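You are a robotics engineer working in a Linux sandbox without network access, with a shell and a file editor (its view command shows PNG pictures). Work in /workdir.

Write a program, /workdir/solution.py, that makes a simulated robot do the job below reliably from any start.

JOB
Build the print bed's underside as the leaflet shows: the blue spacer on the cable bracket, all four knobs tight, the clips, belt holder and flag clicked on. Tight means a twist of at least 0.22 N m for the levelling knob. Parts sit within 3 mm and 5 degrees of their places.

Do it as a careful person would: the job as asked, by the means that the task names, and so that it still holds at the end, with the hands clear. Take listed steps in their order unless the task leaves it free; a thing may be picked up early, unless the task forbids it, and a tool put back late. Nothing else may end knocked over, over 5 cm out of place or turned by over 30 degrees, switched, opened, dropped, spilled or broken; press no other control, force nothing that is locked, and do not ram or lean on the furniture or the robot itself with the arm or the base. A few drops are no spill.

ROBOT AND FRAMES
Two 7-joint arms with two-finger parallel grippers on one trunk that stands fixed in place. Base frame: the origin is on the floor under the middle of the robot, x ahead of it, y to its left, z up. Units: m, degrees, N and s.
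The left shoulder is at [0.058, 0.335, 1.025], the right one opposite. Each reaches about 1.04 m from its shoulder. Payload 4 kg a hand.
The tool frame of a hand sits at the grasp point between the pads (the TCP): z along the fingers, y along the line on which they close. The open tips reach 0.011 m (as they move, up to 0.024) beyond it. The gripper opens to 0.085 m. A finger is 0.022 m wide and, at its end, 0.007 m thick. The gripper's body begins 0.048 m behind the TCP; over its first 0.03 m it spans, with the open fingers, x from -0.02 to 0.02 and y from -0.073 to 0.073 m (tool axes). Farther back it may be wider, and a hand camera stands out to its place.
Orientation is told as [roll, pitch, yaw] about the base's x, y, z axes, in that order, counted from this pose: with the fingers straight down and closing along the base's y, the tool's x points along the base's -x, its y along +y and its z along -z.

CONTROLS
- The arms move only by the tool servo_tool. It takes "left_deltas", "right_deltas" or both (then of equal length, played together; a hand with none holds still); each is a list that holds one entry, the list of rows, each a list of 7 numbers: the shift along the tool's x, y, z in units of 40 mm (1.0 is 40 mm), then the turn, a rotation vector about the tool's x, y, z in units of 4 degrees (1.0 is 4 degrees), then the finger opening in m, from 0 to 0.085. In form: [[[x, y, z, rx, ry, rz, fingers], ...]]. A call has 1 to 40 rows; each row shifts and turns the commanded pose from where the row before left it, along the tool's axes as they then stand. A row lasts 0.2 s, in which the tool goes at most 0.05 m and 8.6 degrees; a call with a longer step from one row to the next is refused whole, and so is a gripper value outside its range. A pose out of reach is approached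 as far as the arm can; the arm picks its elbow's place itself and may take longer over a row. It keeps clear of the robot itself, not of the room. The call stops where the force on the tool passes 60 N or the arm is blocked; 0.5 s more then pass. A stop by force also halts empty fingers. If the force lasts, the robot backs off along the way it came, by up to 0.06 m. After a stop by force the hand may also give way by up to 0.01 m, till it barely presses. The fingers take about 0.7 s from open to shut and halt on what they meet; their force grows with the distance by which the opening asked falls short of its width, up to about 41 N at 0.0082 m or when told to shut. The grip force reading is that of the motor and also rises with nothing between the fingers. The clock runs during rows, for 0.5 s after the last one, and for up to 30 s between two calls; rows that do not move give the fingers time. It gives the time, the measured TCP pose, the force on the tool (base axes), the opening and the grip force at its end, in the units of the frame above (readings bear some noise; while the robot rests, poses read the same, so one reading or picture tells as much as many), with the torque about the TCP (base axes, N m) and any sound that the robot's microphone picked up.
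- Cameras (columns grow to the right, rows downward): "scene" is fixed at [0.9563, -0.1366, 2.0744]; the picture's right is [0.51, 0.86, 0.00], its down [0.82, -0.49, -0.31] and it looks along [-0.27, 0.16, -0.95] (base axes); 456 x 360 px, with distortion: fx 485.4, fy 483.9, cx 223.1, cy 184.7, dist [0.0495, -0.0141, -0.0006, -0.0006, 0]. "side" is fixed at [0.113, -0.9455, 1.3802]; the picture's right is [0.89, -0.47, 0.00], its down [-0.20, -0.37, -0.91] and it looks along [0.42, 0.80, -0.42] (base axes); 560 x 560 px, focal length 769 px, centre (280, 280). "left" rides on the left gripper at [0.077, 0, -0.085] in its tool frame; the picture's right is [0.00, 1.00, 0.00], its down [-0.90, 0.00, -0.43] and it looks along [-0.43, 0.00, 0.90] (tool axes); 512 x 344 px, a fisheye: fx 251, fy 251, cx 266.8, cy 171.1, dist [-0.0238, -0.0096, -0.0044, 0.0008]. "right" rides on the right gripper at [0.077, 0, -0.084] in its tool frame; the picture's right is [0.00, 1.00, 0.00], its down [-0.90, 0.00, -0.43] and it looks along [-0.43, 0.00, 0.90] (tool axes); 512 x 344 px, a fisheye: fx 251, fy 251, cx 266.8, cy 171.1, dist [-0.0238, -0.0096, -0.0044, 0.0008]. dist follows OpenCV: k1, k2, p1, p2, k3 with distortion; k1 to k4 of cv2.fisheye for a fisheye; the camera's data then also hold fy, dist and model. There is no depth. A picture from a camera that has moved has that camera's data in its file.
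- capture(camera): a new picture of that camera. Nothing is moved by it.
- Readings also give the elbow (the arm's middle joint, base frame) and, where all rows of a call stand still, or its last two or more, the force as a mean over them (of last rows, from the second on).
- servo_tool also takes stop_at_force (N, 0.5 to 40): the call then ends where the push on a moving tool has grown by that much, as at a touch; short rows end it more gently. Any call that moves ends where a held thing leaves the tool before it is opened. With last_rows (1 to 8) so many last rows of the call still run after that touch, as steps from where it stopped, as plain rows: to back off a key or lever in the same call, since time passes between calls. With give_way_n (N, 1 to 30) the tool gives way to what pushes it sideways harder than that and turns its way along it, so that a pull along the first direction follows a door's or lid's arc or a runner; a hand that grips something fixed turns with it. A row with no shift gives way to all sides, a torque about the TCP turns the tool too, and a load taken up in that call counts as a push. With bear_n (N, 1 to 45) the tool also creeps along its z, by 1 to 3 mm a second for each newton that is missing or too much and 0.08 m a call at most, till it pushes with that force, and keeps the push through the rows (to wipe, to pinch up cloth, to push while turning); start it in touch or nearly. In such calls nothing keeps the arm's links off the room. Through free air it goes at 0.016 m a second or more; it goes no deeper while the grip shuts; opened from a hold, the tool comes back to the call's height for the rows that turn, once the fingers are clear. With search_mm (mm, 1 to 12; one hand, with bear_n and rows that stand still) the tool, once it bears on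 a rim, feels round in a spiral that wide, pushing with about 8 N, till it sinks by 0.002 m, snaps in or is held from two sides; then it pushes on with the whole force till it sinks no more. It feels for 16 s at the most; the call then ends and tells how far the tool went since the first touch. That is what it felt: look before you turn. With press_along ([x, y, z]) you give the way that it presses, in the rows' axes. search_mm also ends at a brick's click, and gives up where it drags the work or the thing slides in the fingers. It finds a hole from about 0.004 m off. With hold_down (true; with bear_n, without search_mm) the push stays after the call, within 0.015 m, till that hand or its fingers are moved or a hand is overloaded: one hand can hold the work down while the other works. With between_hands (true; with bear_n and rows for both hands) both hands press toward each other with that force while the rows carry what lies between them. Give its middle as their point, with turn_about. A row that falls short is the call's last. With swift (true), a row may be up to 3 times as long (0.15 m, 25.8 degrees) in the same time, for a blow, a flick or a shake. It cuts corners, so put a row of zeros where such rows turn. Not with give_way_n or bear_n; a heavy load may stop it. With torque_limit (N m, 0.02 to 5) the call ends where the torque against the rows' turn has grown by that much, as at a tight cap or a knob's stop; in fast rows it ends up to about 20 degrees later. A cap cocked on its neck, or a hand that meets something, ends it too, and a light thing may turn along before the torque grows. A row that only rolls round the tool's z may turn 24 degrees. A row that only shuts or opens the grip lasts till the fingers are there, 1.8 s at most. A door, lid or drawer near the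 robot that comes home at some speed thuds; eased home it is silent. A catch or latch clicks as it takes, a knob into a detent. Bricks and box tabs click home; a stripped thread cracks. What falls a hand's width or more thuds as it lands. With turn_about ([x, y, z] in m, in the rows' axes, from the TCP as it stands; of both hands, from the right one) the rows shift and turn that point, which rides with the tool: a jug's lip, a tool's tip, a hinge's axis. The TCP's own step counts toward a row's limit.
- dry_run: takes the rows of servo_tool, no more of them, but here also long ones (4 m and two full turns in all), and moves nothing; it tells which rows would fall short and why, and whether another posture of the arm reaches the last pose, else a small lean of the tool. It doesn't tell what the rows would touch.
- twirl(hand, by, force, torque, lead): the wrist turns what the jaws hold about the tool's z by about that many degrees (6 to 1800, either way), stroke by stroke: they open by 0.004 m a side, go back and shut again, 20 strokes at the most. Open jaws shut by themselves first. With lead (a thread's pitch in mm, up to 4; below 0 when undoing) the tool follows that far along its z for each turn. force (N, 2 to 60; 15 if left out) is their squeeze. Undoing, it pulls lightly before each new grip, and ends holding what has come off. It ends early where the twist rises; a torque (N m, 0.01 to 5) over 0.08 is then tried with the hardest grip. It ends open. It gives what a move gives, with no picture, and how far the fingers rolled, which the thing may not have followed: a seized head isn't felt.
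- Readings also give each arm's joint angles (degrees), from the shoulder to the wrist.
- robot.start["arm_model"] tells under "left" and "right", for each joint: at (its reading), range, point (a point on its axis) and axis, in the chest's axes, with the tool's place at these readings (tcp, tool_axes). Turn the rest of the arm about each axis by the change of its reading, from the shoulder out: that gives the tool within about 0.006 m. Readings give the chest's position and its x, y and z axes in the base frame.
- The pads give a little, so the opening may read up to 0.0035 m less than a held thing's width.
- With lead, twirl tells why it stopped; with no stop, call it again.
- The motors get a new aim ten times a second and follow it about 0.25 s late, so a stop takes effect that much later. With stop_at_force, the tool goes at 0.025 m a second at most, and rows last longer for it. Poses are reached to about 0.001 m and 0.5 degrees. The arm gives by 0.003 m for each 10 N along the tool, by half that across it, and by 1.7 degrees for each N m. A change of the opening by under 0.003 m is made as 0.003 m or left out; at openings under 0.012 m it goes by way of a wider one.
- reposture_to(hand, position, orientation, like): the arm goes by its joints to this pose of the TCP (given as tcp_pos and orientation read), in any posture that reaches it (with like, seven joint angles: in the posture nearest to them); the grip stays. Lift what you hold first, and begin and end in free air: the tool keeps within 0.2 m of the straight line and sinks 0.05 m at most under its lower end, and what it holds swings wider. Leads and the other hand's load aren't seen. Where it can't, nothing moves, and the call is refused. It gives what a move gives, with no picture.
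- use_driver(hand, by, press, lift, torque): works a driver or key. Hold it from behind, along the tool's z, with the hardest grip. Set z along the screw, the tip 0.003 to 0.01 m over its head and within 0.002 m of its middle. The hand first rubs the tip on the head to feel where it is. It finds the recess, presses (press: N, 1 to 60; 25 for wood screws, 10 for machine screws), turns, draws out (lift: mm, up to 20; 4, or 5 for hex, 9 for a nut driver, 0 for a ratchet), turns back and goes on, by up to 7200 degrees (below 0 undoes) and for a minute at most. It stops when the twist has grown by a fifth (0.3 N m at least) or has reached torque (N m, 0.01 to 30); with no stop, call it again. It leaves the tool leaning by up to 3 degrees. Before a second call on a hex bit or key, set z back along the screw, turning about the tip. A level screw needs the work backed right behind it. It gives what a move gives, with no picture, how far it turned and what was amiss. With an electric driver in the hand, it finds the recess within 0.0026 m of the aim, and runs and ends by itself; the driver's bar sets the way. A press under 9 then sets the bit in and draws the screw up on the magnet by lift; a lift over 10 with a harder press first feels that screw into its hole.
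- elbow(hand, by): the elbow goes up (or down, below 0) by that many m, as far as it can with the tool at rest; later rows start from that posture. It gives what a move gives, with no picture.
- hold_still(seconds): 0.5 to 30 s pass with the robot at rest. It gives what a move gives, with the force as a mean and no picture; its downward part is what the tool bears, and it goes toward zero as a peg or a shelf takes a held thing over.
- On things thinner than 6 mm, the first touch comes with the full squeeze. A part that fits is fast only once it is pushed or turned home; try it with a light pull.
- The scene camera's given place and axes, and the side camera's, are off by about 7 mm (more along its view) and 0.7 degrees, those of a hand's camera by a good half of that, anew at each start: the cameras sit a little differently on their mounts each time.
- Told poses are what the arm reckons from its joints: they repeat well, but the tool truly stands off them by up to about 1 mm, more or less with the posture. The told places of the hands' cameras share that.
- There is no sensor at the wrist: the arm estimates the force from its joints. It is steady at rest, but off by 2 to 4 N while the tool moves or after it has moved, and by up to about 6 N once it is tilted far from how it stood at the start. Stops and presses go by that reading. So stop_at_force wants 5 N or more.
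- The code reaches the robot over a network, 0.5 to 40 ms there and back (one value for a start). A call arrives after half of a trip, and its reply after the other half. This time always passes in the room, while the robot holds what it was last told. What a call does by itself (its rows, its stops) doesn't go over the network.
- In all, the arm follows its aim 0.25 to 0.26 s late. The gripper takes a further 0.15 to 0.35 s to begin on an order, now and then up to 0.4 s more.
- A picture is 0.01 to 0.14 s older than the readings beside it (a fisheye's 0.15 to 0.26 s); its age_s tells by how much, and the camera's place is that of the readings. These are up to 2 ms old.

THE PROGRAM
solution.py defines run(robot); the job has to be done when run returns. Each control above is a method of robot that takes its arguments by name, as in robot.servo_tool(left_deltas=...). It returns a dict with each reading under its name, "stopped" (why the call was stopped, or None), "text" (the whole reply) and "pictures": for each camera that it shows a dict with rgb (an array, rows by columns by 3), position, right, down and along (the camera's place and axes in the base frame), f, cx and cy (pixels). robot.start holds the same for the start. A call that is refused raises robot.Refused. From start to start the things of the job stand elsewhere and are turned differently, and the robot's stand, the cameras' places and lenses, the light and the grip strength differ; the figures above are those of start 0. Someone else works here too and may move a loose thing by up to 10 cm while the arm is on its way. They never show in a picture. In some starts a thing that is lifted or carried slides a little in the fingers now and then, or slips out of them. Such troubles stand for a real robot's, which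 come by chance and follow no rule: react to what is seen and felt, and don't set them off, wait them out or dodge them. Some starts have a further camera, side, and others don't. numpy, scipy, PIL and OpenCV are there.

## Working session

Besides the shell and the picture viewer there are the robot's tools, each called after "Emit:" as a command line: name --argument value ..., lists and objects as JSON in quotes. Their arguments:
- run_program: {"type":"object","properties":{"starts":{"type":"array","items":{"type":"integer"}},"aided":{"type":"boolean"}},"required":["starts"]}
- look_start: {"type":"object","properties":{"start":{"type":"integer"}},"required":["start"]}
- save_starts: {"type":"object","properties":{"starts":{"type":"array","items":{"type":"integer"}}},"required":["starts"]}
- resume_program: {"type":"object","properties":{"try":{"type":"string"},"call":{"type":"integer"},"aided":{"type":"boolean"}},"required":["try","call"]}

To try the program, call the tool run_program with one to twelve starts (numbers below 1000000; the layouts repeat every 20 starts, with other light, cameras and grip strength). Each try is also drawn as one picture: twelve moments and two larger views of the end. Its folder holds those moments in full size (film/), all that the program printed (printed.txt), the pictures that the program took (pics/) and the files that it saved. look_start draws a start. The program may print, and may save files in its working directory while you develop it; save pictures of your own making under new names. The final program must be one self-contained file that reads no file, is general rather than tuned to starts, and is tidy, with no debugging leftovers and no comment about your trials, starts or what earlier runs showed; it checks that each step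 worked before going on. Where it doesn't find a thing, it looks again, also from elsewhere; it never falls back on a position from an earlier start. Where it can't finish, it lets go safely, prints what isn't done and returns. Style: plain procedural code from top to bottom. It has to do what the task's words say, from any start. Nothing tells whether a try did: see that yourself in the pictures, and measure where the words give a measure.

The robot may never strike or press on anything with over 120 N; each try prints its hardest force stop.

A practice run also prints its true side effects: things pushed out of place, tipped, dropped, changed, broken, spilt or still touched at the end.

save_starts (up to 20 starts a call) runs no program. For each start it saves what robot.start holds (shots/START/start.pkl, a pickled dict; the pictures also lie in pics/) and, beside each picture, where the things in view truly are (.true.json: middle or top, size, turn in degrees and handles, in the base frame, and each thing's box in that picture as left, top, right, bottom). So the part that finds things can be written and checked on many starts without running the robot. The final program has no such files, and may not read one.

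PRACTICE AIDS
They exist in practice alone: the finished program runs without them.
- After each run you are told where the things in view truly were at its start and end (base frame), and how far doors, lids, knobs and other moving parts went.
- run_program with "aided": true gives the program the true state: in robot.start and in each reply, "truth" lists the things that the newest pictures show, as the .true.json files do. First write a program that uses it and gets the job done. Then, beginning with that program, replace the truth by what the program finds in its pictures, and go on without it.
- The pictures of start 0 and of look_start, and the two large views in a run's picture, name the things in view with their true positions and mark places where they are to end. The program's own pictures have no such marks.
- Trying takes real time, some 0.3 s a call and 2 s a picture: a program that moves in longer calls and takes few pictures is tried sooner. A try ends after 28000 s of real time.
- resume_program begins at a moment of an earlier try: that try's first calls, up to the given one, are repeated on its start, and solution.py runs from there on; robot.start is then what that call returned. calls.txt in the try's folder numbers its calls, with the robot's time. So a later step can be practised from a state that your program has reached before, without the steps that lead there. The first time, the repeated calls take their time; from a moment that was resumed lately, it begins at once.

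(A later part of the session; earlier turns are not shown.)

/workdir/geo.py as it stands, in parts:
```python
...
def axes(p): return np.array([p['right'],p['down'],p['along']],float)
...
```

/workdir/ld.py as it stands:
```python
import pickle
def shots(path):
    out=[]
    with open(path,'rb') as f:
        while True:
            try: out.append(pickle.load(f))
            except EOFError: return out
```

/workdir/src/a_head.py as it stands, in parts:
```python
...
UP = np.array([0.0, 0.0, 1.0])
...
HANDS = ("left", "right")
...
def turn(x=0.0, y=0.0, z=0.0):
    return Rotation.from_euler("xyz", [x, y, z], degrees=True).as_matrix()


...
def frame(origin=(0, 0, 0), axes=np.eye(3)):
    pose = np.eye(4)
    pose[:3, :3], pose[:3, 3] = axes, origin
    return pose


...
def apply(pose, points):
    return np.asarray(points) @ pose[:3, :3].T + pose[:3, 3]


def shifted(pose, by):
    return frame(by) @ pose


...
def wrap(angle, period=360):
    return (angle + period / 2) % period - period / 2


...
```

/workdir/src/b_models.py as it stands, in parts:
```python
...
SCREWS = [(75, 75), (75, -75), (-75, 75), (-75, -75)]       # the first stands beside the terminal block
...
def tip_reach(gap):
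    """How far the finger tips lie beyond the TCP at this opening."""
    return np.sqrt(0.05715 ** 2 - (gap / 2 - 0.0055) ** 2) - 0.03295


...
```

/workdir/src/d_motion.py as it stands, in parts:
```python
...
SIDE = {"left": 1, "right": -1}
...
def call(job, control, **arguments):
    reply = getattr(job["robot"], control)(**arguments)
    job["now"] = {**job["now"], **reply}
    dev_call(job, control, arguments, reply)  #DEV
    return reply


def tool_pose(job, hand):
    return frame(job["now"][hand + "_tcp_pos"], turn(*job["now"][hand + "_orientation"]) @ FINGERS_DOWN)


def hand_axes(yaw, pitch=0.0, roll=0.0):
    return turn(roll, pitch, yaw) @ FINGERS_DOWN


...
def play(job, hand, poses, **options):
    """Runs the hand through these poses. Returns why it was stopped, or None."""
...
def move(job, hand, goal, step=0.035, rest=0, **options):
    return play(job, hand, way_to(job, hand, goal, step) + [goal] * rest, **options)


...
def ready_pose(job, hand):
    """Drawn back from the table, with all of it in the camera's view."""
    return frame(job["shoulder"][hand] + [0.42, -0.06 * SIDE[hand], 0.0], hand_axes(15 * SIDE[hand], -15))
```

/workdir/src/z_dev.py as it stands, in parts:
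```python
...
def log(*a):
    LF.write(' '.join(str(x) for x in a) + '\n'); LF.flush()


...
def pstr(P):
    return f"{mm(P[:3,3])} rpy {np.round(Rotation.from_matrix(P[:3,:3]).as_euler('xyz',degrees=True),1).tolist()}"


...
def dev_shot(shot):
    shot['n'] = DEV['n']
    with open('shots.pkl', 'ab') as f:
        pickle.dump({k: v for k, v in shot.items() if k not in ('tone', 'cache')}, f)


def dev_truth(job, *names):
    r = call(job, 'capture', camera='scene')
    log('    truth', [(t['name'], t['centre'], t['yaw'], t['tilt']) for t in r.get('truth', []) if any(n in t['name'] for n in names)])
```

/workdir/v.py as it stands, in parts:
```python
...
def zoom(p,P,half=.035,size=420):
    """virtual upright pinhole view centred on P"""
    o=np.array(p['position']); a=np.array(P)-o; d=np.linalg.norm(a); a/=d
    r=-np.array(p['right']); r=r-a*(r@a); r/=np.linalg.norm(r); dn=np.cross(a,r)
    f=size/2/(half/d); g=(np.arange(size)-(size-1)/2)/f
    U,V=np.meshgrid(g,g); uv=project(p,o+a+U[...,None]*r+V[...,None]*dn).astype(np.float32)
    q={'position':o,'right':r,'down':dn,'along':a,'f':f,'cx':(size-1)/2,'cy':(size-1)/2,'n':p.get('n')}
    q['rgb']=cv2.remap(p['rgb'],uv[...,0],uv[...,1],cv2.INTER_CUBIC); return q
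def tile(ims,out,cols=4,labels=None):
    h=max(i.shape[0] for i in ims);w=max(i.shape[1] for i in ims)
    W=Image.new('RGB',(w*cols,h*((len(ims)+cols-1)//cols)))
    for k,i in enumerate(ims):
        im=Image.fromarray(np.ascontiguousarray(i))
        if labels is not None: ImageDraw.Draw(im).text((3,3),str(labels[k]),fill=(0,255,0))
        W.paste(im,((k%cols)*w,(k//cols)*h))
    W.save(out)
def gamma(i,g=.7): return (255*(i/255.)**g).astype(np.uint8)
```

View /workdir/tmp/a.png

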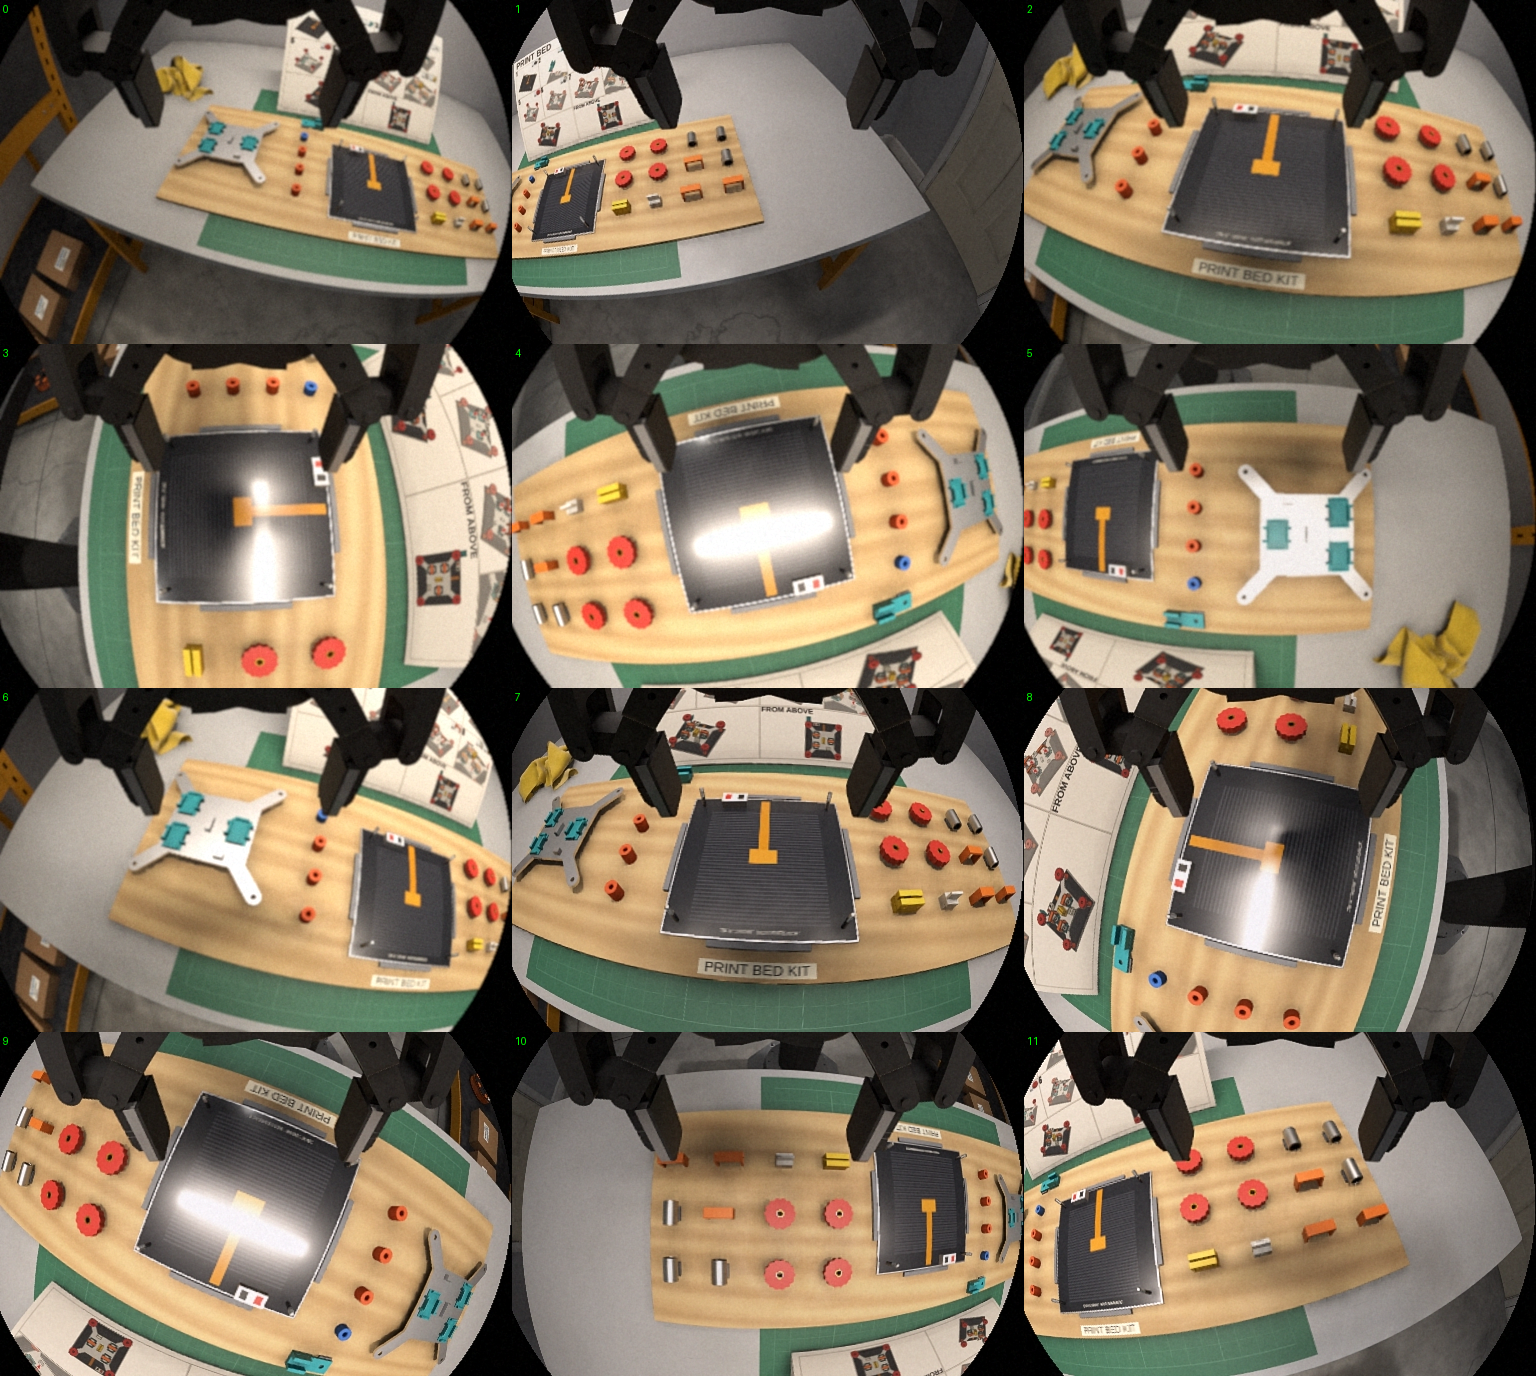

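```bash
cd /workdir && cat > mk.sh <<'EOF'
#!/bin/bash
# usage: mk.sh exp.py  -> solution.py from the parts plus an experiment
cat src/a_head.py src/b_models.py $( [ -f src/c_vision.py ] && echo src/c_vision.py ) src/d_motion.py src/z_dev.py "$@" > solution.py
EOF
chmod +x mk.sh
cat > xb.py <<'EOF'

Z0=.7487
BED=np.array([.690,.0754,Z0])
def P(x,y,z): return np.array([x/1000,y/1000,Z0+z/1000])
def snapx(job,hand):
    p=dict(call(job,'capture',camera=hand)['pictures'][hand]); p.update(hand=hand,tool=tool_pose(job,hand),gap=job['now'][hand+'_finger_gap']); dev_shot(p)
def setup(robot):
    job={'robot':robot,'now':robot.start}
    job['opening']={h:min(.085,robot.start[h+'_finger_gap']) if robot.start[h+'_finger_force']<10 else 0. for h in HANDS}
    job['shoulder']={h:np.array([.06,.335*SIDE[h],1.025]) for h in HANDS}
    job['aim']={h:tool_pose(job,h) for h in HANDS}
    return job
def at(tip,axes,gap):
    return frame(tip-axes[:,2]*tip_reach(gap),axes)
def up(pose,h): return shifted(pose,UP*h)
def fingers(job,h,g,n=4):
    job['opening'][h]=g; play(job,h,[job['aim'][h]]*n)
def pick(job,h,pose,opening,rise=.06):
    job['opening'][h]=opening
    move(job,h,up(pose,rise)); move(job,h,pose,step=.012,rest=2)
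    fingers(job,h,0.)
    move(job,h,up(pose,rise),step=.015)
def put(job,h,pose,opening,rise=.06,near=.02,force=8):
    move(job,h,up(pose,rise)); move(job,h,up(pose,near),step=.012,rest=3); snapx(job,h)
    log('put goal',pstr(pose))
    move(job,h,up(pose,-.001),step=.003,stop_at_force=force)
    fingers(job,h,opening)
    move(job,h,up(pose,rise),step=.015,rest=2); snapx(job,h)
def scr(i,z): return BED+np.array([*SCREWS[i],z])/1000
EOF
cat > e2.py <<'EOF'
def run(robot):
    job=setup(robot); L,R=HANDS
    for h in HANDS: move(job,h,ready_pose(job,h))
    # bracket
    B0=frame(P(827,225.5,0),turn(z=-90)); g=at(apply(B0,[.031,0,.007]),hand_axes(90,12,-9),.02)
    pick(job,L,g,.036)
    B1=frame(scr(0,4)); put(job,L,at(apply(B1,[.031,0,.007]),hand_axes(180,12),.02),.036,near=.033)
    for x,i,z in [(777,0,11.7),(729.9,1,4),(682.8,2,4),(635.7,3,4)]:
        A=hand_axes(170,16 if i==1 else 8 if i==0 else 0) if i!=1 else hand_axes(155,16)
        pick(job,L,at(P(x,225.5,6),A,.0158),.034)
        put(job,L,at(scr(i,z+6),A,.0158),.03,near=(35-z)/1000)
    dev_truth(job,'spacer','bracket')
    A=hand_axes(180)
    pick(job,L,at(P(715,363.8,17),A,.0066),.025,rise=.05)
    put(job,L,at(BED+[0,0,.027],A,.0066),.025,near=.014,rise=.04)
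    dev_truth(job,'carriage')
    move(job,L,ready_pose(job,L))
EOF
./mk.sh xb.py e2.py
```

```text
(no output)
```

Emit:
run_program --starts '[0]' --aided true

```text
start 0: the program ran to its end; ended at 108 s after 71 calls; force stops 0; side effects: none; picture: runs/007_start0/film.png
truly, at the start (base frame, m): cable bracket middle [0.827, 0.209, 0.758], turned -180.0 degrees; short bed spacer middle [0.777, 0.225, 0.756], turned -90.0 degrees; long bed spacer middle [0.73, 0.225, 0.758], turned -90.0 degrees; long bed spacer middle [0.683, 0.225, 0.758], turned -90.0 degrees; long bed spacer middle [0.636, 0.225, 0.758], turned -90.0 degrees; bed carriage middle [0.715, 0.363, 0.767], turned -90.0 degrees; linear bearing middle [0.769, -0.213, 0.76], turned -90.0 degrees; linear bearing middle [0.769, -0.273, 0.76], turned -90.0 degrees; linear bearing middle [0.701, -0.273, 0.76], turned -90.0 degrees; levelling knob middle [0.771, -0.073, 0.757], turned -90.0 degrees; levelling knob middle [0.771, -0.143, 0.757], turned -90.0 degrees; levelling knob middle [0.701, -0.073, 0.757], turned -90.0 degrees; levelling knob middle [0.701, -0.143, 0.757], turned -90.0 degrees; bearing clip middle [0.637, -0.202, 0.762], turned -90.0 degrees; bearing clip middle [0.637, -0.272, 0.762], turned -90.0 degrees; bearing clip middle [0.701, -0.212, 0.762], turned -90.0 degrees
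truly, at the end (base frame, m): cable bracket middle [0.795, 0.147, 0.758], turned -95.0 degrees; short bed spacer middle [0.765, 0.15, 0.764], turned -82.0 degrees; long bed spacer middle [0.77, 0.01, 0.76], turned -15.0 degrees; long bed spacer middle [0.615, 0.151, 0.762], turned -79.0 degrees; long bed spacer middle [0.615, 0.001, 0.762], turned -88.0 degrees; bed carriage middle [0.69, 0.075, 0.777], turned -90.0 degrees; linear bearing middle [0.769, -0.213, 0.76], turned -90.0 degrees; linear bearing middle [0.769, -0.273, 0.76], turned -90.0 degrees; linear bearing middle [0.701, -0.273, 0.76], turned -90.0 degrees; levelling knob middle [0.771, -0.073, 0.757], turned -90.0 degrees; levelling knob middle [0.771, -0.143, 0.757], turned -90.0 degrees; levelling knob middle [0.701, -0.073, 0.757], turned -90.0 degrees; levelling knob middle [0.701, -0.143, 0.757], turned -90.0 degrees; bearing clip middle [0.637, -0.202, 0.762], turned -90.0 degrees; bearing clip middle [0.637, -0.272, 0.762], turned -90.0 degrees; bearing clip middle [0.701, -0.212, 0.762], turned -90.0 degrees
```

```bash
cd /workdir && cat runs/007_start0/log.txt | grep -E "stop_at|put goal|truth" | cut -c1-330; python -c "
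from ld import *; from v import *
S=shots('runs/007_start0/shots.pkl')
ims=[gamma(zoom(s,s['tool'][:3,3]+s['tool'][:3,2]*(.03 if k%2==0 else .075),.04,300)['rgb']) for k,s in enumerate(S)]
tile(ims,'tmp/a.png',4,list(range(12)))
"
```

```text
put goal [791.0, 150.4, 783.2] rpy [180.0, -12.0, -0.0]
  [10] t20.0 l  12 {'stop_at_force': 8} [791.7, 150.5, 806.4] [-0.2, 12.0, 179.9] F [1.4, -0.7, 0.9] Tz 0.17 g 20.3 40.5 q7 -21 STOP stopped in row 8 (left hand): the force on the tool changed by as much as was asked; the c 
put goal [761.7, 151.0, 790.3] rpy [180.0, -8.0, -10.0]
  [21] t36.0 l  9 {'stop_at_force': 8} [760.7, 150.9, 809.9] [0.2, 8.0, 170.1] F [0.6, -0.9, 0.1] Tz 0.02 g 12.8 40.7 q7 -11 STOP stopped in row 4 (left hand): the force on the tool changed by as much as was asked; the c 
put goal [759.0, 3.2, 781.9] rpy [180.0, -16.0, -25.0]
  [32] t50.7 l  11 {'stop_at_force': 8} [759.2, 3.4, 811.2] [-0.2, 16.0, 154.8] F [1.2, 0.3, 1.1] Tz -0.03 g 12.5 40.8 q7 -7 STOP stopped in row 5 (left hand): the force on the tool changed by as much as was asked; the c 
put goal [615.0, 150.4, 782.8] rpy [180.0, 0.0, -10.0]
  [43] t65.8 l  11 {'stop_at_force': 8} [614.8, 150.0, 808.1] [0.1, 0.1, 170.2] F [1.8, 0.1, 0.9] Tz 0.3 g 15.7 40.9 q7 -17 STOP stopped in row 5 (left hand): the force on the tool changed by as much as was asked; the c 
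put goal [615.0, 0.4, 782.8] rpy [180.0, 0.0, -10.0]
  [54] t82.0 l  11 {'stop_at_force': 8} [614.4, 0.9, 783.1] [-0.1, -0.3, 169.7] F [1.4, 0.0, 0.7] Tz 0.06 g 15.7 40.4 q7 -27  
    truth [('cable bracket', [0.795, 0.148, 0.758], -94.0, 0), ('short bed spacer', [0.765, 0.15, 0.764], -81.0, 3), ('long bed spacer', [0.77, 0.01, 0.76], -15.0, 90), ('long bed spacer', [0.615, 0.151, 0.762], -79.0, 0), ('long bed spacer', [0.615, 0.001, 0.762], -88.0, 0)]
put goal [690.0, 75.4, 799.9] rpy [180.0, 0.0, -0.0]
  [66] t99.2 l  6 {'stop_at_force': 8} [689.9, 75.7, 799.7] [0.2, 0.0, 179.7] F [1.9, -0.2, -0.2] Tz 0.16 g 6.7 40.9 q7 -26  
    truth [('bed carriage', [0.69, 0.075, 0.777], -90.0, 0)]
```

View /workdir/tmp/a.png

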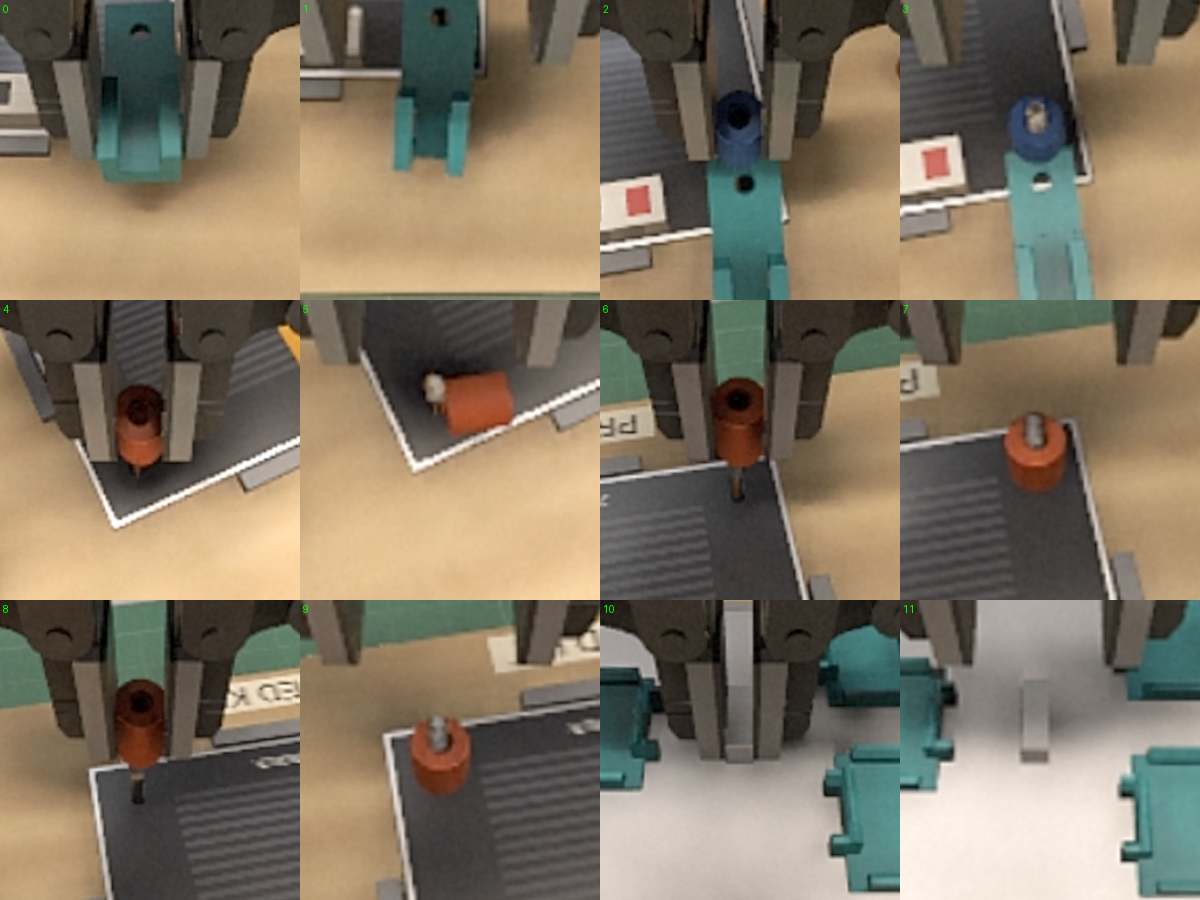

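```bash
cd /workdir && cat > e3.py <<'EOF'
def run(robot):
    job=setup(robot); L,R=HANDS
    for h in HANDS: move(job,h,ready_pose(job,h))
    A=hand_axes(170)
    pick(job,L,at(P(682.8,225.5,6),A,.0158),.034)
    def goal(dx,dy,z): return at(scr(2,z+6)+[dx/1000,dy/1000,0],A,.0158)
    def where(tag):
        T=tool_pose(job,L); e=(T[:3,3]-goal(0,0,0)[:3,3])*1000
        log('##',tag,np.round(e,1),job['now']['left_contact_force'],job['now']['left_finger_gap'])
    move(job,L,goal(0,0,70))
    for dx,dy in [(4,0),(3,0),(2,0),(1.5,0),(1,0),(0,0),(-1,0),(-1.5,0),(-2,0),(-3,0),(0,3),(0,2),(0,1),(0,-1),(0,-2),(0,-3)]:
        move(job,L,goal(dx,dy,36),rest=2); where('hover')
        move(job,L,goal(dx,dy,22),step=.002,stop_at_force=6); where(f'touch {dx} {dy}')
        move(job,L,up(job['aim'][L],.036-(job['aim'][L][2,3]-goal(0,0,0)[2,3])),step=.01)
    dev_truth(job,'spacer')
    for dx,dy in [(2,0),(0,3),(-3,-2)]:
        move(job,L,goal(dx,dy,36),rest=2); where('hover')
        move(job,L,goal(dx,dy,22),step=.002,stop_at_force=6); where(f'touch {dx} {dy}')
        play(job,L,[job['aim'][L]]*3,bear_n=8,search_mm=5); where('searched'); log(job['now']['text'][-500:])
        move(job,L,up(job['aim'][L],.036-(job['aim'][L][2,3]-goal(0,0,0)[2,3])),step=.01)
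        dev_truth(job,'spacer')
EOF
./mk.sh xb.py e3.py
```

```text
(no output)
```

Emit:
run_program --starts '[0]' --aided true

```text
start 0: the program ran to its end; ended at 110 s after 71 calls; force stops 0; side effects: heatbed spacer2 is still touched; picture: runs/008_start0/film.png
truly, at the start (base frame, m): cable bracket middle [0.827, 0.209, 0.758], turned -180.0 degrees; short bed spacer middle [0.777, 0.225, 0.756], turned -90.0 degrees; long bed spacer middle [0.73, 0.225, 0.758], turned -90.0 degrees; long bed spacer middle [0.683, 0.225, 0.758], turned -90.0 degrees; long bed spacer middle [0.636, 0.225, 0.758], turned -90.0 degrees; bed carriage middle [0.715, 0.363, 0.767], turned -90.0 degrees; linear bearing middle [0.769, -0.213, 0.76], turned -90.0 degrees; linear bearing middle [0.769, -0.273, 0.76], turned -90.0 degrees; linear bearing middle [0.701, -0.273, 0.76], turned -90.0 degrees; levelling knob middle [0.771, -0.073, 0.757], turned -90.0 degrees; levelling knob middle [0.771, -0.143, 0.757], turned -90.0 degrees; levelling knob middle [0.701, -0.073, 0.757], turned -90.0 degrees; levelling knob middle [0.701, -0.143, 0.757], turned -90.0 degrees; bearing clip middle [0.637, -0.202, 0.762], turned -90.0 degrees; bearing clip middle [0.637, -0.272, 0.762], turned -90.0 degrees; bearing clip middle [0.701, -0.212, 0.762], turned -90.0 degrees
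truly, at the end (base frame, m): cable bracket middle [0.825, 0.21, 0.758], turned -180.0 degrees; short bed spacer middle [0.775, 0.226, 0.756], turned -90.0 degrees; long bed spacer middle [0.728, 0.226, 0.758], turned -90.0 degrees; long bed spacer middle [0.613, 0.15, 0.794], turned -73.0 degrees; long bed spacer middle [0.634, 0.226, 0.758], turned -90.0 degrees; bed carriage middle [0.713, 0.364, 0.767], turned -90.0 degrees; linear bearing middle [0.767, -0.212, 0.76], turned -90.0 degrees; linear bearing middle [0.768, -0.272, 0.76], turned -90.0 degrees; linear bearing middle [0.7, -0.272, 0.76], turned -90.0 degrees; levelling knob middle [0.769, -0.072, 0.757], turned -90.0 degrees; levelling knob middle [0.769, -0.142, 0.757], turned -90.0 degrees; levelling knob middle [0.699, -0.072, 0.757], turned -90.0 degrees; levelling knob middle [0.699, -0.142, 0.757], turned -90.0 degrees; bearing clip middle [0.635, -0.201, 0.762], turned -90.0 degrees; bearing clip middle [0.636, -0.271, 0.762], turned -90.0 degrees; bearing clip middle [0.699, -0.211, 0.762], turned -90.0 degrees
```

```bash
cd /workdir && grep -E "##|truth|search" runs/008_start0/log.txt | grep -v hover| cut -c1-600
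```

```text
## touch 4 0 [ 4.2  0.  32.8] [0.9, 0.1, -0.2] 0.0133
## touch 3 0 [ 2.6 -0.2 32.8] [2.0, 0.6, 1.4] 0.0133
## touch 2 0 [ 2.   0.5 33.1] [1.3, 0.4, 1.2] 0.0133
## touch 1.5 0 [ 0.8 -0.8 32.1] [0.9, -0.2, 0.7] 0.0151
## touch 1 0 [ 1.5  0.3 32.8] [0.8, 0.7, 1.2] 0.0157
## touch 0 0 [ 0.1 -0.4 31.4] [0.3, 0.2, 0.9] 0.0157
## touch -1 0 [-0.3  0.1 31. ] [0.2, 0.2, 0.0] 0.0157
## touch -1.5 0 [-1.6  0.1 23.2] [2.5, -0.9, 2.5] 0.0157
## touch -2 0 [-2.4  0.4 21.9] [1.7, -0.4, 0.2] 0.0157
## touch -3 0 [-2.6  0.6 22.7] [2.9, -1.1, 0.3] 0.0157
## touch 0 3 [-1.5  2.8 32.9] [0.6, 0.1, 1.7] 0.0157
## touch 0 2 [ 0.5  1.9 32.9] [1.4, 0.0, 0.9] 0.0157
## touch 0 1 [ 0.3  0.9 32.8] [1.5, 0.2, 0.2] 0.0157
## touch 0 -1 [-0.4 -1.2 32.9] [0.3, 0.5, 1.8] 0.0157
## touch 0 -2 [-0.3 -1.4 32.9] [1.5, 1.3, 1.8] 0.0157
## touch 0 -3 [ 0.5 -2.8 32.8] [0.5, 0.7, 1.3] 0.0157
    truth [('short bed spacer', [0.775, 0.226, 0.756], -90.0, 0), ('long bed spacer', [0.728, 0.226, 0.758], -90.0, 0), ('long bed spacer', [0.616, 0.148, 0.794], -88.0, 0), ('long bed spacer', [0.634, 0.226, 0.758], -90.0, 0)]
## touch 2 0 [ 1.7 -0.4 32.6] [0.1, 0.7, 1.4] 0.0157
  [59] t83.5 l  3 {'bear_n': 8, 'search_mm': 5} [611.8, 150.5, 782.8] [0.0, -0.2, 170.3] F [0.3, 0.6, 0.9] Tz 0.05 g 15.7 41.1 q7 -14 STOP stopped in row 3 (left hand): it sank and bears again, or is held from two sides; the comm {'the left tool went since the first touch': [-0.0049, 0.0007, -0.0288]}
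## searched [-3.2  0.1  4. ] [0.3, 0.6, 0.9] 0.0157
    truth [('short bed spacer', [0.775, 0.226, 0.756], -90.0, 0), ('long bed spacer', [0.728, 0.226, 0.758], -90.0, 0), ('long bed spacer', [0.613, 0.152, 0.794], -88.0, 0), ('long bed spacer', [0.634, 0.226, 0.758], -90.0, 0)]
## touch 0 3 [ 0.7  3.3 32.6] [1.7, -0.2, 0.8] 0.0151
  [64] t95.1 l  3 {'bear_n': 8, 'search_mm': 5} [621.3, 157.3, 805.1] [0.6, 0.1, 169.7] F [1.1, 0.5, -0.2] Tz 0.09 g 15.1 40.9 q7 -12 STOP stopped in row 3 (left hand): it sank and bears again, or is held from two sides; the comm {'the left tool went since the first touch': [0.0055, 0.0037, -0.0063]}
## searched [ 6.3  6.9 26.3] [1.1, 0.5, -0.2] 0.0151
    truth [('short bed spacer', [0.775, 0.226, 0.756], -90.0, 0), ('long bed spacer', [0.728, 0.226, 0.758], -90.0, 0), ('long bed spacer', [0.622, 0.158, 0.793], -72.0, 1), ('long bed spacer', [0.634, 0.226, 0.758], -90.0, 0)]
## touch -3 -2 [-2.9 -1.8 32.3] [1.6, -0.3, 0.6] 0.0151
  [69] t108.2 l  3 {'bear_n': 8, 'search_mm': 5} [611.9, 149.8, 782.7] [0.1, 0.4, 170.0] F [0.6, 0.3, 1.4] Tz 0.14 g 15.1 40.6 q7 -14 STOP stopped in row 3 (left hand): it sank and bears again, or is held from two sides; the comm {'the left tool went since the first touch': [-0.0002, 0.0014, -0.0285]}
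## searched [-3.1 -0.6  3.9] [0.6, 0.3, 1.4] 0.0151
    truth [('short bed spacer', [0.775, 0.226, 0.756], -90.0, 0), ('long bed spacer', [0.728, 0.226, 0.758], -90.0, 0), ('long bed spacer', [0.613, 0.15, 0.794], -73.0, 1), ('long bed spacer', [0.634, 0.226, 0.758], -90.0, 0)]
```

```bash
cd /workdir && tail -3 runs/007_start0/calls.txt | cut -c1-200; cat > e4.py <<'EOF'
def run(robot):
    job=setup(robot); L,R=HANDS
    A=hand_axes(-110)
    pick(job,R,at(P(700.7,-72.6,7),A,.035),.055)
    def goal(z): return at(scr(3,z+7),A,.035)
    def where(tag):
        T=tool_pose(job,R); e=(T[:3,3]-goal(0)[:3,3])*1000
        log('##',tag,np.round(e,1),job['now']['right_contact_force'],job['now']['right_finger_gap'])
    move(job,R,goal(70)); move(job,R,goal(36),rest=3); where('hover'); snapx(job,R)
    move(job,R,goal(22),step=.002,stop_at_force=8); where('touch'); snapx(job,R); dev_truth(job,'knob')
    for k in range(5):
        r=call(job,'twirl',hand=R,by=360,lead=.7,torque=.3); where('twirl'); log(r['text'][-700:] if k in (0,4) or r['stopped'] else ''); dev_truth(job,'knob'); snapx(job,R)
EOF
./mk.sh xb.py e4.py
```

```text
69 102.4 s capture
70 102.5 s capture
71 107.8 s servo_tool
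```

Emit:
resume_program --try "007_start0" --call 71 --aided true

```text
start 0: the program ran to its end; ended at 278 s after 25 calls; force stops 0; side effects: none; picture: runs/009_start0/film.png
truly, at the start (base frame, m): cable bracket middle [0.827, 0.209, 0.758], turned -180.0 degrees; short bed spacer middle [0.777, 0.225, 0.756], turned -90.0 degrees; long bed spacer middle [0.73, 0.225, 0.758], turned -90.0 degrees; long bed spacer middle [0.683, 0.225, 0.758], turned -90.0 degrees; long bed spacer middle [0.636, 0.225, 0.758], turned -90.0 degrees; bed carriage middle [0.715, 0.363, 0.767], turned -90.0 degrees; linear bearing middle [0.769, -0.213, 0.76], turned -90.0 degrees; linear bearing middle [0.769, -0.273, 0.76], turned -90.0 degrees; linear bearing middle [0.701, -0.273, 0.76], turned -90.0 degrees; levelling knob middle [0.771, -0.073, 0.757], turned -90.0 degrees; levelling knob middle [0.771, -0.143, 0.757], turned -90.0 degrees; levelling knob middle [0.701, -0.073, 0.757], turned -90.0 degrees; levelling knob middle [0.701, -0.143, 0.757], turned -90.0 degrees; bearing clip middle [0.637, -0.202, 0.762], turned -90.0 degrees; bearing clip middle [0.637, -0.272, 0.762], turned -90.0 degrees; bearing clip middle [0.701, -0.212, 0.762], turned -90.0 degrees
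truly, at the end (base frame, m): cable bracket middle [0.794, 0.143, 0.758], turned -99.0 degrees; short bed spacer middle [0.765, 0.15, 0.764], turned -85.0 degrees; long bed spacer middle [0.768, 0.011, 0.76], turned -11.0 degrees; long bed spacer middle [0.615, 0.15, 0.762], turned -75.0 degrees; long bed spacer middle [0.614, 0.0, 0.762], turned -84.0 degrees; bed carriage middle [0.69, 0.075, 0.777], turned -90.0 degrees; linear bearing middle [0.769, -0.213, 0.76], turned -90.0 degrees; linear bearing middle [0.769, -0.273, 0.76], turned -90.0 degrees; linear bearing middle [0.701, -0.273, 0.76], turned -90.0 degrees; levelling knob middle [0.771, -0.073, 0.757], turned -90.0 degrees; levelling knob middle [0.771, -0.143, 0.757], turned -90.0 degrees; levelling knob middle [0.614, 0.0, 0.784], turned -89.0 degrees; levelling knob middle [0.701, -0.143, 0.757], turned -90.0 degrees; bearing clip middle [0.637, -0.202, 0.762], turned -90.0 degrees; bearing clip middle [0.637, -0.272, 0.762], turned -90.0 degrees; bearing clip middle [0.701, -0.212, 0.762], turned -90.0 degrees
```

```bash
cd /workdir && cat runs/009_start0/log.txt | tail -n +6| cut -c1-700
```

```text
  [6] t119.6 r  4  [614.3, -0.2, 814.4] [-0.1, 0.1, -109.9] F [-0.1, 0.4, -0.4] Tz 0.05 g 36.0 41.1 q7 33  
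## hover [-0.7 -0.6 35.8] [-0.1, 0.4, -0.4] 0.036
  [8] t121.5 r  8 {'stop_at_force': 8} [614.9, 0.1, 809.7] [0.5, 0.1, -109.9] F [0.7, 0.3, -0.1] Tz -0.03 g 36.0 40.8 q7 33 STOP stopped in row 7 (right hand): the force on the tool changed by as much as was asked; the  
## touch [-0.1 -0.3 31.1] [0.7, 0.3, -0.1] 0.036
    truth [('levelling knob', [0.771, -0.073, 0.757], -90.0, 0), ('levelling knob', [0.771, -0.143, 0.757], -90.0, 0), ('levelling knob', [0.614, 0.0, 0.788], -89.0, 0), ('levelling knob', [0.701, -0.143, 0.757], -90.0, 0)]
  [11] t144.4 r twirl  {'by': 360, 'lead': 0.7, 'torque': 0.3} [615.2, -0.4, 808.5] [0.5, -0.1, 70.0] F [0.0, -0.1, -0.4] Tz -0.06 g 53.6 0.0 q7 -128  {'fingers rolled': 360.0, 'strokes': 3}
## twirl [ 0.2 -0.8 29.9] [0.0, -0.1, -0.4] 0.0536
.0, 0.4]
left_mean force: [0.57, 0.08, 0.33]
left_torque: [-0.16, 0.09, 0.09]
left_finger_gap: 0.0252
left_finger_force: 0.1
left_joint angles: [-35.6, 16.5, -60.1, 102.2, 27.1, 59.8, 131.2]
left_elbow: [0.1481, 0.403, 1.43]
right_tcp_pos: [0.6152, -0.0004, 0.8085]
right_orientation: [0.5, -0.1, 70.0]
right_contact_force: [0.0, -0.1, -0.4]
right_mean force: [0.05, -0.17, -0.47]
right_torque: [-0.11, 0.09, -0.06]
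right_finger_gap: 0.0536
right_finger_force: 0.0
right_joint angles: [40.3, 59.8, 25.3, 55.7, -23.8, 69.1, -127.9]
right_elbow: [0.3418, -0.098, 1.234]
chest position: [0.0, -0.0, 1.0249]
chest axes: [[1.0, 0.0, 0.0], [0.0, 1.0, 0.0], [0.0, 0.0, 1.0]]
fingers rolled: 360.0
strokes: 3
    truth [('levelling knob', [0.771, -0.073, 0.757], -90.0, 0), ('levelling knob', [0.771, -0.143, 0.757], -90.0, 0), ('levelling knob', [0.614, 0.0, 0.787], -89.0, 0), ('levelling knob', [0.701, -0.143, 0.757], -90.0, 0)]
  [14] t177.7 r twirl  {'by': 360, 'lead': 0.7, 'torque': 0.3} [615.8, -1.3, 807.7] [0.5, -0.2, 69.6] F [0.4, 0.2, 0.5] Tz -0.18 g 53.6 0.0 q7 -128  {'fingers rolled': 360.0, 'strokes': 3}
## twirl [ 0.8 -1.7 29.1] [0.4, 0.2, 0.5] 0.0536

    truth [('levelling knob', [0.771, -0.073, 0.757], -90.0, 0), ('levelling knob', [0.771, -0.143, 0.757], -90.0, 0), ('levelling knob', [0.615, -0.001, 0.786], -89.0, 0), ('levelling knob', [0.701, -0.143, 0.757], -90.0, 0)]
  [17] t211.3 r twirl  {'by': 360, 'lead': 0.7, 'torque': 0.3} [614.3, -0.7, 807.2] [0.2, -0.4, 69.2] F [1.1, -1.5, 1.0] Tz -0.04 g 53.6 0.0 q7 -129  {'fingers rolled': 360.0, 'strokes': 3}
## twirl [-0.7 -1.1 28.6] [1.1, -1.5, 1.0] 0.0536

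    truth [('levelling knob', [0.771, -0.073, 0.757], -90.0, 0), ('levelling knob', [0.771, -0.143, 0.757], -90.0, 0), ('levelling knob', [0.614, -0.001, 0.785], -89.0, 0), ('levelling knob', [0.701, -0.143, 0.757], -90.0, 0)]
  [20] t244.6 r twirl  {'by': 360, 'lead': 0.7, 'torque': 0.3} [614.3, -0.6, 806.7] [-0.6, -0.8, 69.2] F [0.1, -1.5, 0.2] Tz 0.06 g 53.6 0.1 q7 -129  {'fingers rolled': 360.0, 'strokes': 3}
## twirl [-0.7 -1.  28.1] [0.1, -1.5, 0.2] 0.0536

    truth [('levelling knob', [0.771, -0.073, 0.757], -90.0, 0), ('levelling knob', [0.771, -0.143, 0.757], -90.0, 0), ('levelling knob', [0.614, 0.0, 0.785], -89.0, 0), ('levelling knob', [0.701, -0.143, 0.757], -90.0, 0)]
  [23] t277.6 r twirl  {'by': 360, 'lead': 0.7, 'torque': 0.3} [614.6, 0.4, 805.4] [-1.2, -0.8, 68.9] F [0.3, -0.7, 0.0] Tz 0.01 g 53.6 0.0 q7 -129  {'fingers rolled': 360.0, 'strokes': 3}
## twirl [-0.4  0.  26.8] [0.3, -0.7, 0.0] 0.0536
-0.2, 0.4]
left_mean force: [0.98, -0.11, 0.48]
left_torque: [-0.12, 0.18, 0.17]
left_finger_gap: 0.0252
left_finger_force: 0.0
left_joint angles: [-35.5, 16.5, -60.1, 102.2, 27.1, 59.8, 131.2]
left_elbow: [0.1481, 0.403, 1.43]
right_tcp_pos: [0.6146, 0.0004, 0.8054]
right_orientation: [-1.2, -0.8, 68.9]
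right_contact_force: [0.3, -0.7, 0.0]
right_mean force: [0.4, -0.86, 0.0]
right_torque: [-0.03, 0.16, 0.01]
right_finger_gap: 0.0536
right_finger_force: 0.0
right_joint angles: [41.3, 58.7, 25.1, 58.9, -23.1, 65.4, -129.2]
right_elbow: [0.3351, -0.0961, 1.2408]
chest position: [0.0, -0.0, 1.0249]
chest axes: [[1.0, 0.0, 0.0], [0.0, 1.0, 0.0], [0.0, 0.0, 1.0]]
fingers rolled: 360.0
strokes: 3
    truth [('levelling knob', [0.771, -0.073, 0.757], -90.0, 0), ('levelling knob', [0.771, -0.143, 0.757], -90.0, 0), ('levelling knob', [0.614, 0.0, 0.784], -89.0, 0), ('levelling knob', [0.701, -0.143, 0.757], -90.0, 0)]
```

```bash
cd /workdir && tail -2 runs/009_start0/calls.txt; cat > e5.py <<'EOF'
def run(robot):
    job=setup(robot); L,R=HANDS
    r=call(job,'capture',camera='scene'); log([t for t in r['truth'] if 'knob' in t['name']][2])
    def goal(z,yaw): return at(scr(3,z+7)+[-.0005,-.0003,0],hand_axes(yaw),.035)
    z=27.2; total=0
    for stroke in range(7):
        job['opening'][R]=.046
        move(job,R,goal(z,-15),rest=1)
        fingers(job,R,0.)
        for k in range(1,10):
            z-=.7*20/360; total+=20
            st=play(job,R,[goal(z,-15-20*k+d) for d in (15,10,5,0)])
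            n=job['now']; log('##',total,'yaw',n['right_orientation'][2],'lag',round(wrap(n['right_orientation'][2]+15+20*k),1),'Tz',n['right_torque'][2],'F',n['right_contact_force'],'gap',n['right_finger_gap'],st or '',n.get('sound',''))
        fingers(job,R,.046)
        r=call(job,'capture',camera='scene'); log('## truth',[(t['centre'],t['yaw']) for t in r['truth'] if 'knob' in t['name']][2],[(t['centre'],t['yaw'],t['tilt']) for t in r['truth'] if 'carr' in t['name']])
EOF
./mk.sh xb.py e5.py
```

```text
95 277.6 s capture
96 277.6 s capture
```

Emit:
resume_program --try "009_start0" --call 96 --aided true

```text
start 0: the program ran to its end; ended at 429 s after 92 calls; force stops 0; side effects: none; picture: runs/010_start0/film.png
truly, at the start (base frame, m): cable bracket middle [0.827, 0.209, 0.758], turned -180.0 degrees; short bed spacer middle [0.777, 0.225, 0.756], turned -90.0 degrees; long bed spacer middle [0.73, 0.225, 0.758], turned -90.0 degrees; long bed spacer middle [0.683, 0.225, 0.758], turned -90.0 degrees; long bed spacer middle [0.636, 0.225, 0.758], turned -90.0 degrees; bed carriage middle [0.715, 0.363, 0.767], turned -90.0 degrees; linear bearing middle [0.769, -0.213, 0.76], turned -90.0 degrees; linear bearing middle [0.769, -0.273, 0.76], turned -90.0 degrees; linear bearing middle [0.701, -0.273, 0.76], turned -90.0 degrees; levelling knob middle [0.771, -0.073, 0.757], turned -90.0 degrees; levelling knob middle [0.771, -0.143, 0.757], turned -90.0 degrees; levelling knob middle [0.701, -0.073, 0.757], turned -90.0 degrees; levelling knob middle [0.701, -0.143, 0.757], turned -90.0 degrees; bearing clip middle [0.637, -0.202, 0.762], turned -90.0 degrees; bearing clip middle [0.637, -0.272, 0.762], turned -90.0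 degrees; bearing clip middle [0.701, -0.212, 0.762], turned -90.0 degrees
truly, at the end (base frame, m): cable bracket middle [0.795, 0.144, 0.758], turned -98.0 degrees; short bed spacer middle [0.765, 0.149, 0.764], turned -86.0 degrees; long bed spacer middle [0.768, 0.01, 0.76], turned -12.0 degrees; long bed spacer middle [0.616, 0.152, 0.762], turned -78.0 degrees; long bed spacer middle [0.613, 0.001, 0.762], turned -89.0 degrees; bed carriage middle [0.69, 0.075, 0.777], turned -91.0 degrees; linear bearing middle [0.768, -0.213, 0.76], turned -90.0 degrees; linear bearing middle [0.768, -0.273, 0.76], turned -90.0 degrees; linear bearing middle [0.7, -0.272, 0.76], turned -90.0 degrees; levelling knob middle [0.77, -0.073, 0.757], turned -90.0 degrees; levelling knob middle [0.77, -0.143, 0.757], turned -90.0 degrees; levelling knob middle [0.613, 0.001, 0.783], turned 151.0 degrees; levelling knob middle [0.7, -0.143, 0.757], turned -90.0 degrees; bearing clip middle [0.636, -0.202, 0.762], turned -90.0 degrees; bearing clip middle [0.636, -0.272, 0.762], turned -90.0 degrees; bearing clip middle [0.7, -0.212, 0.762], turned -90.0 degrees
```

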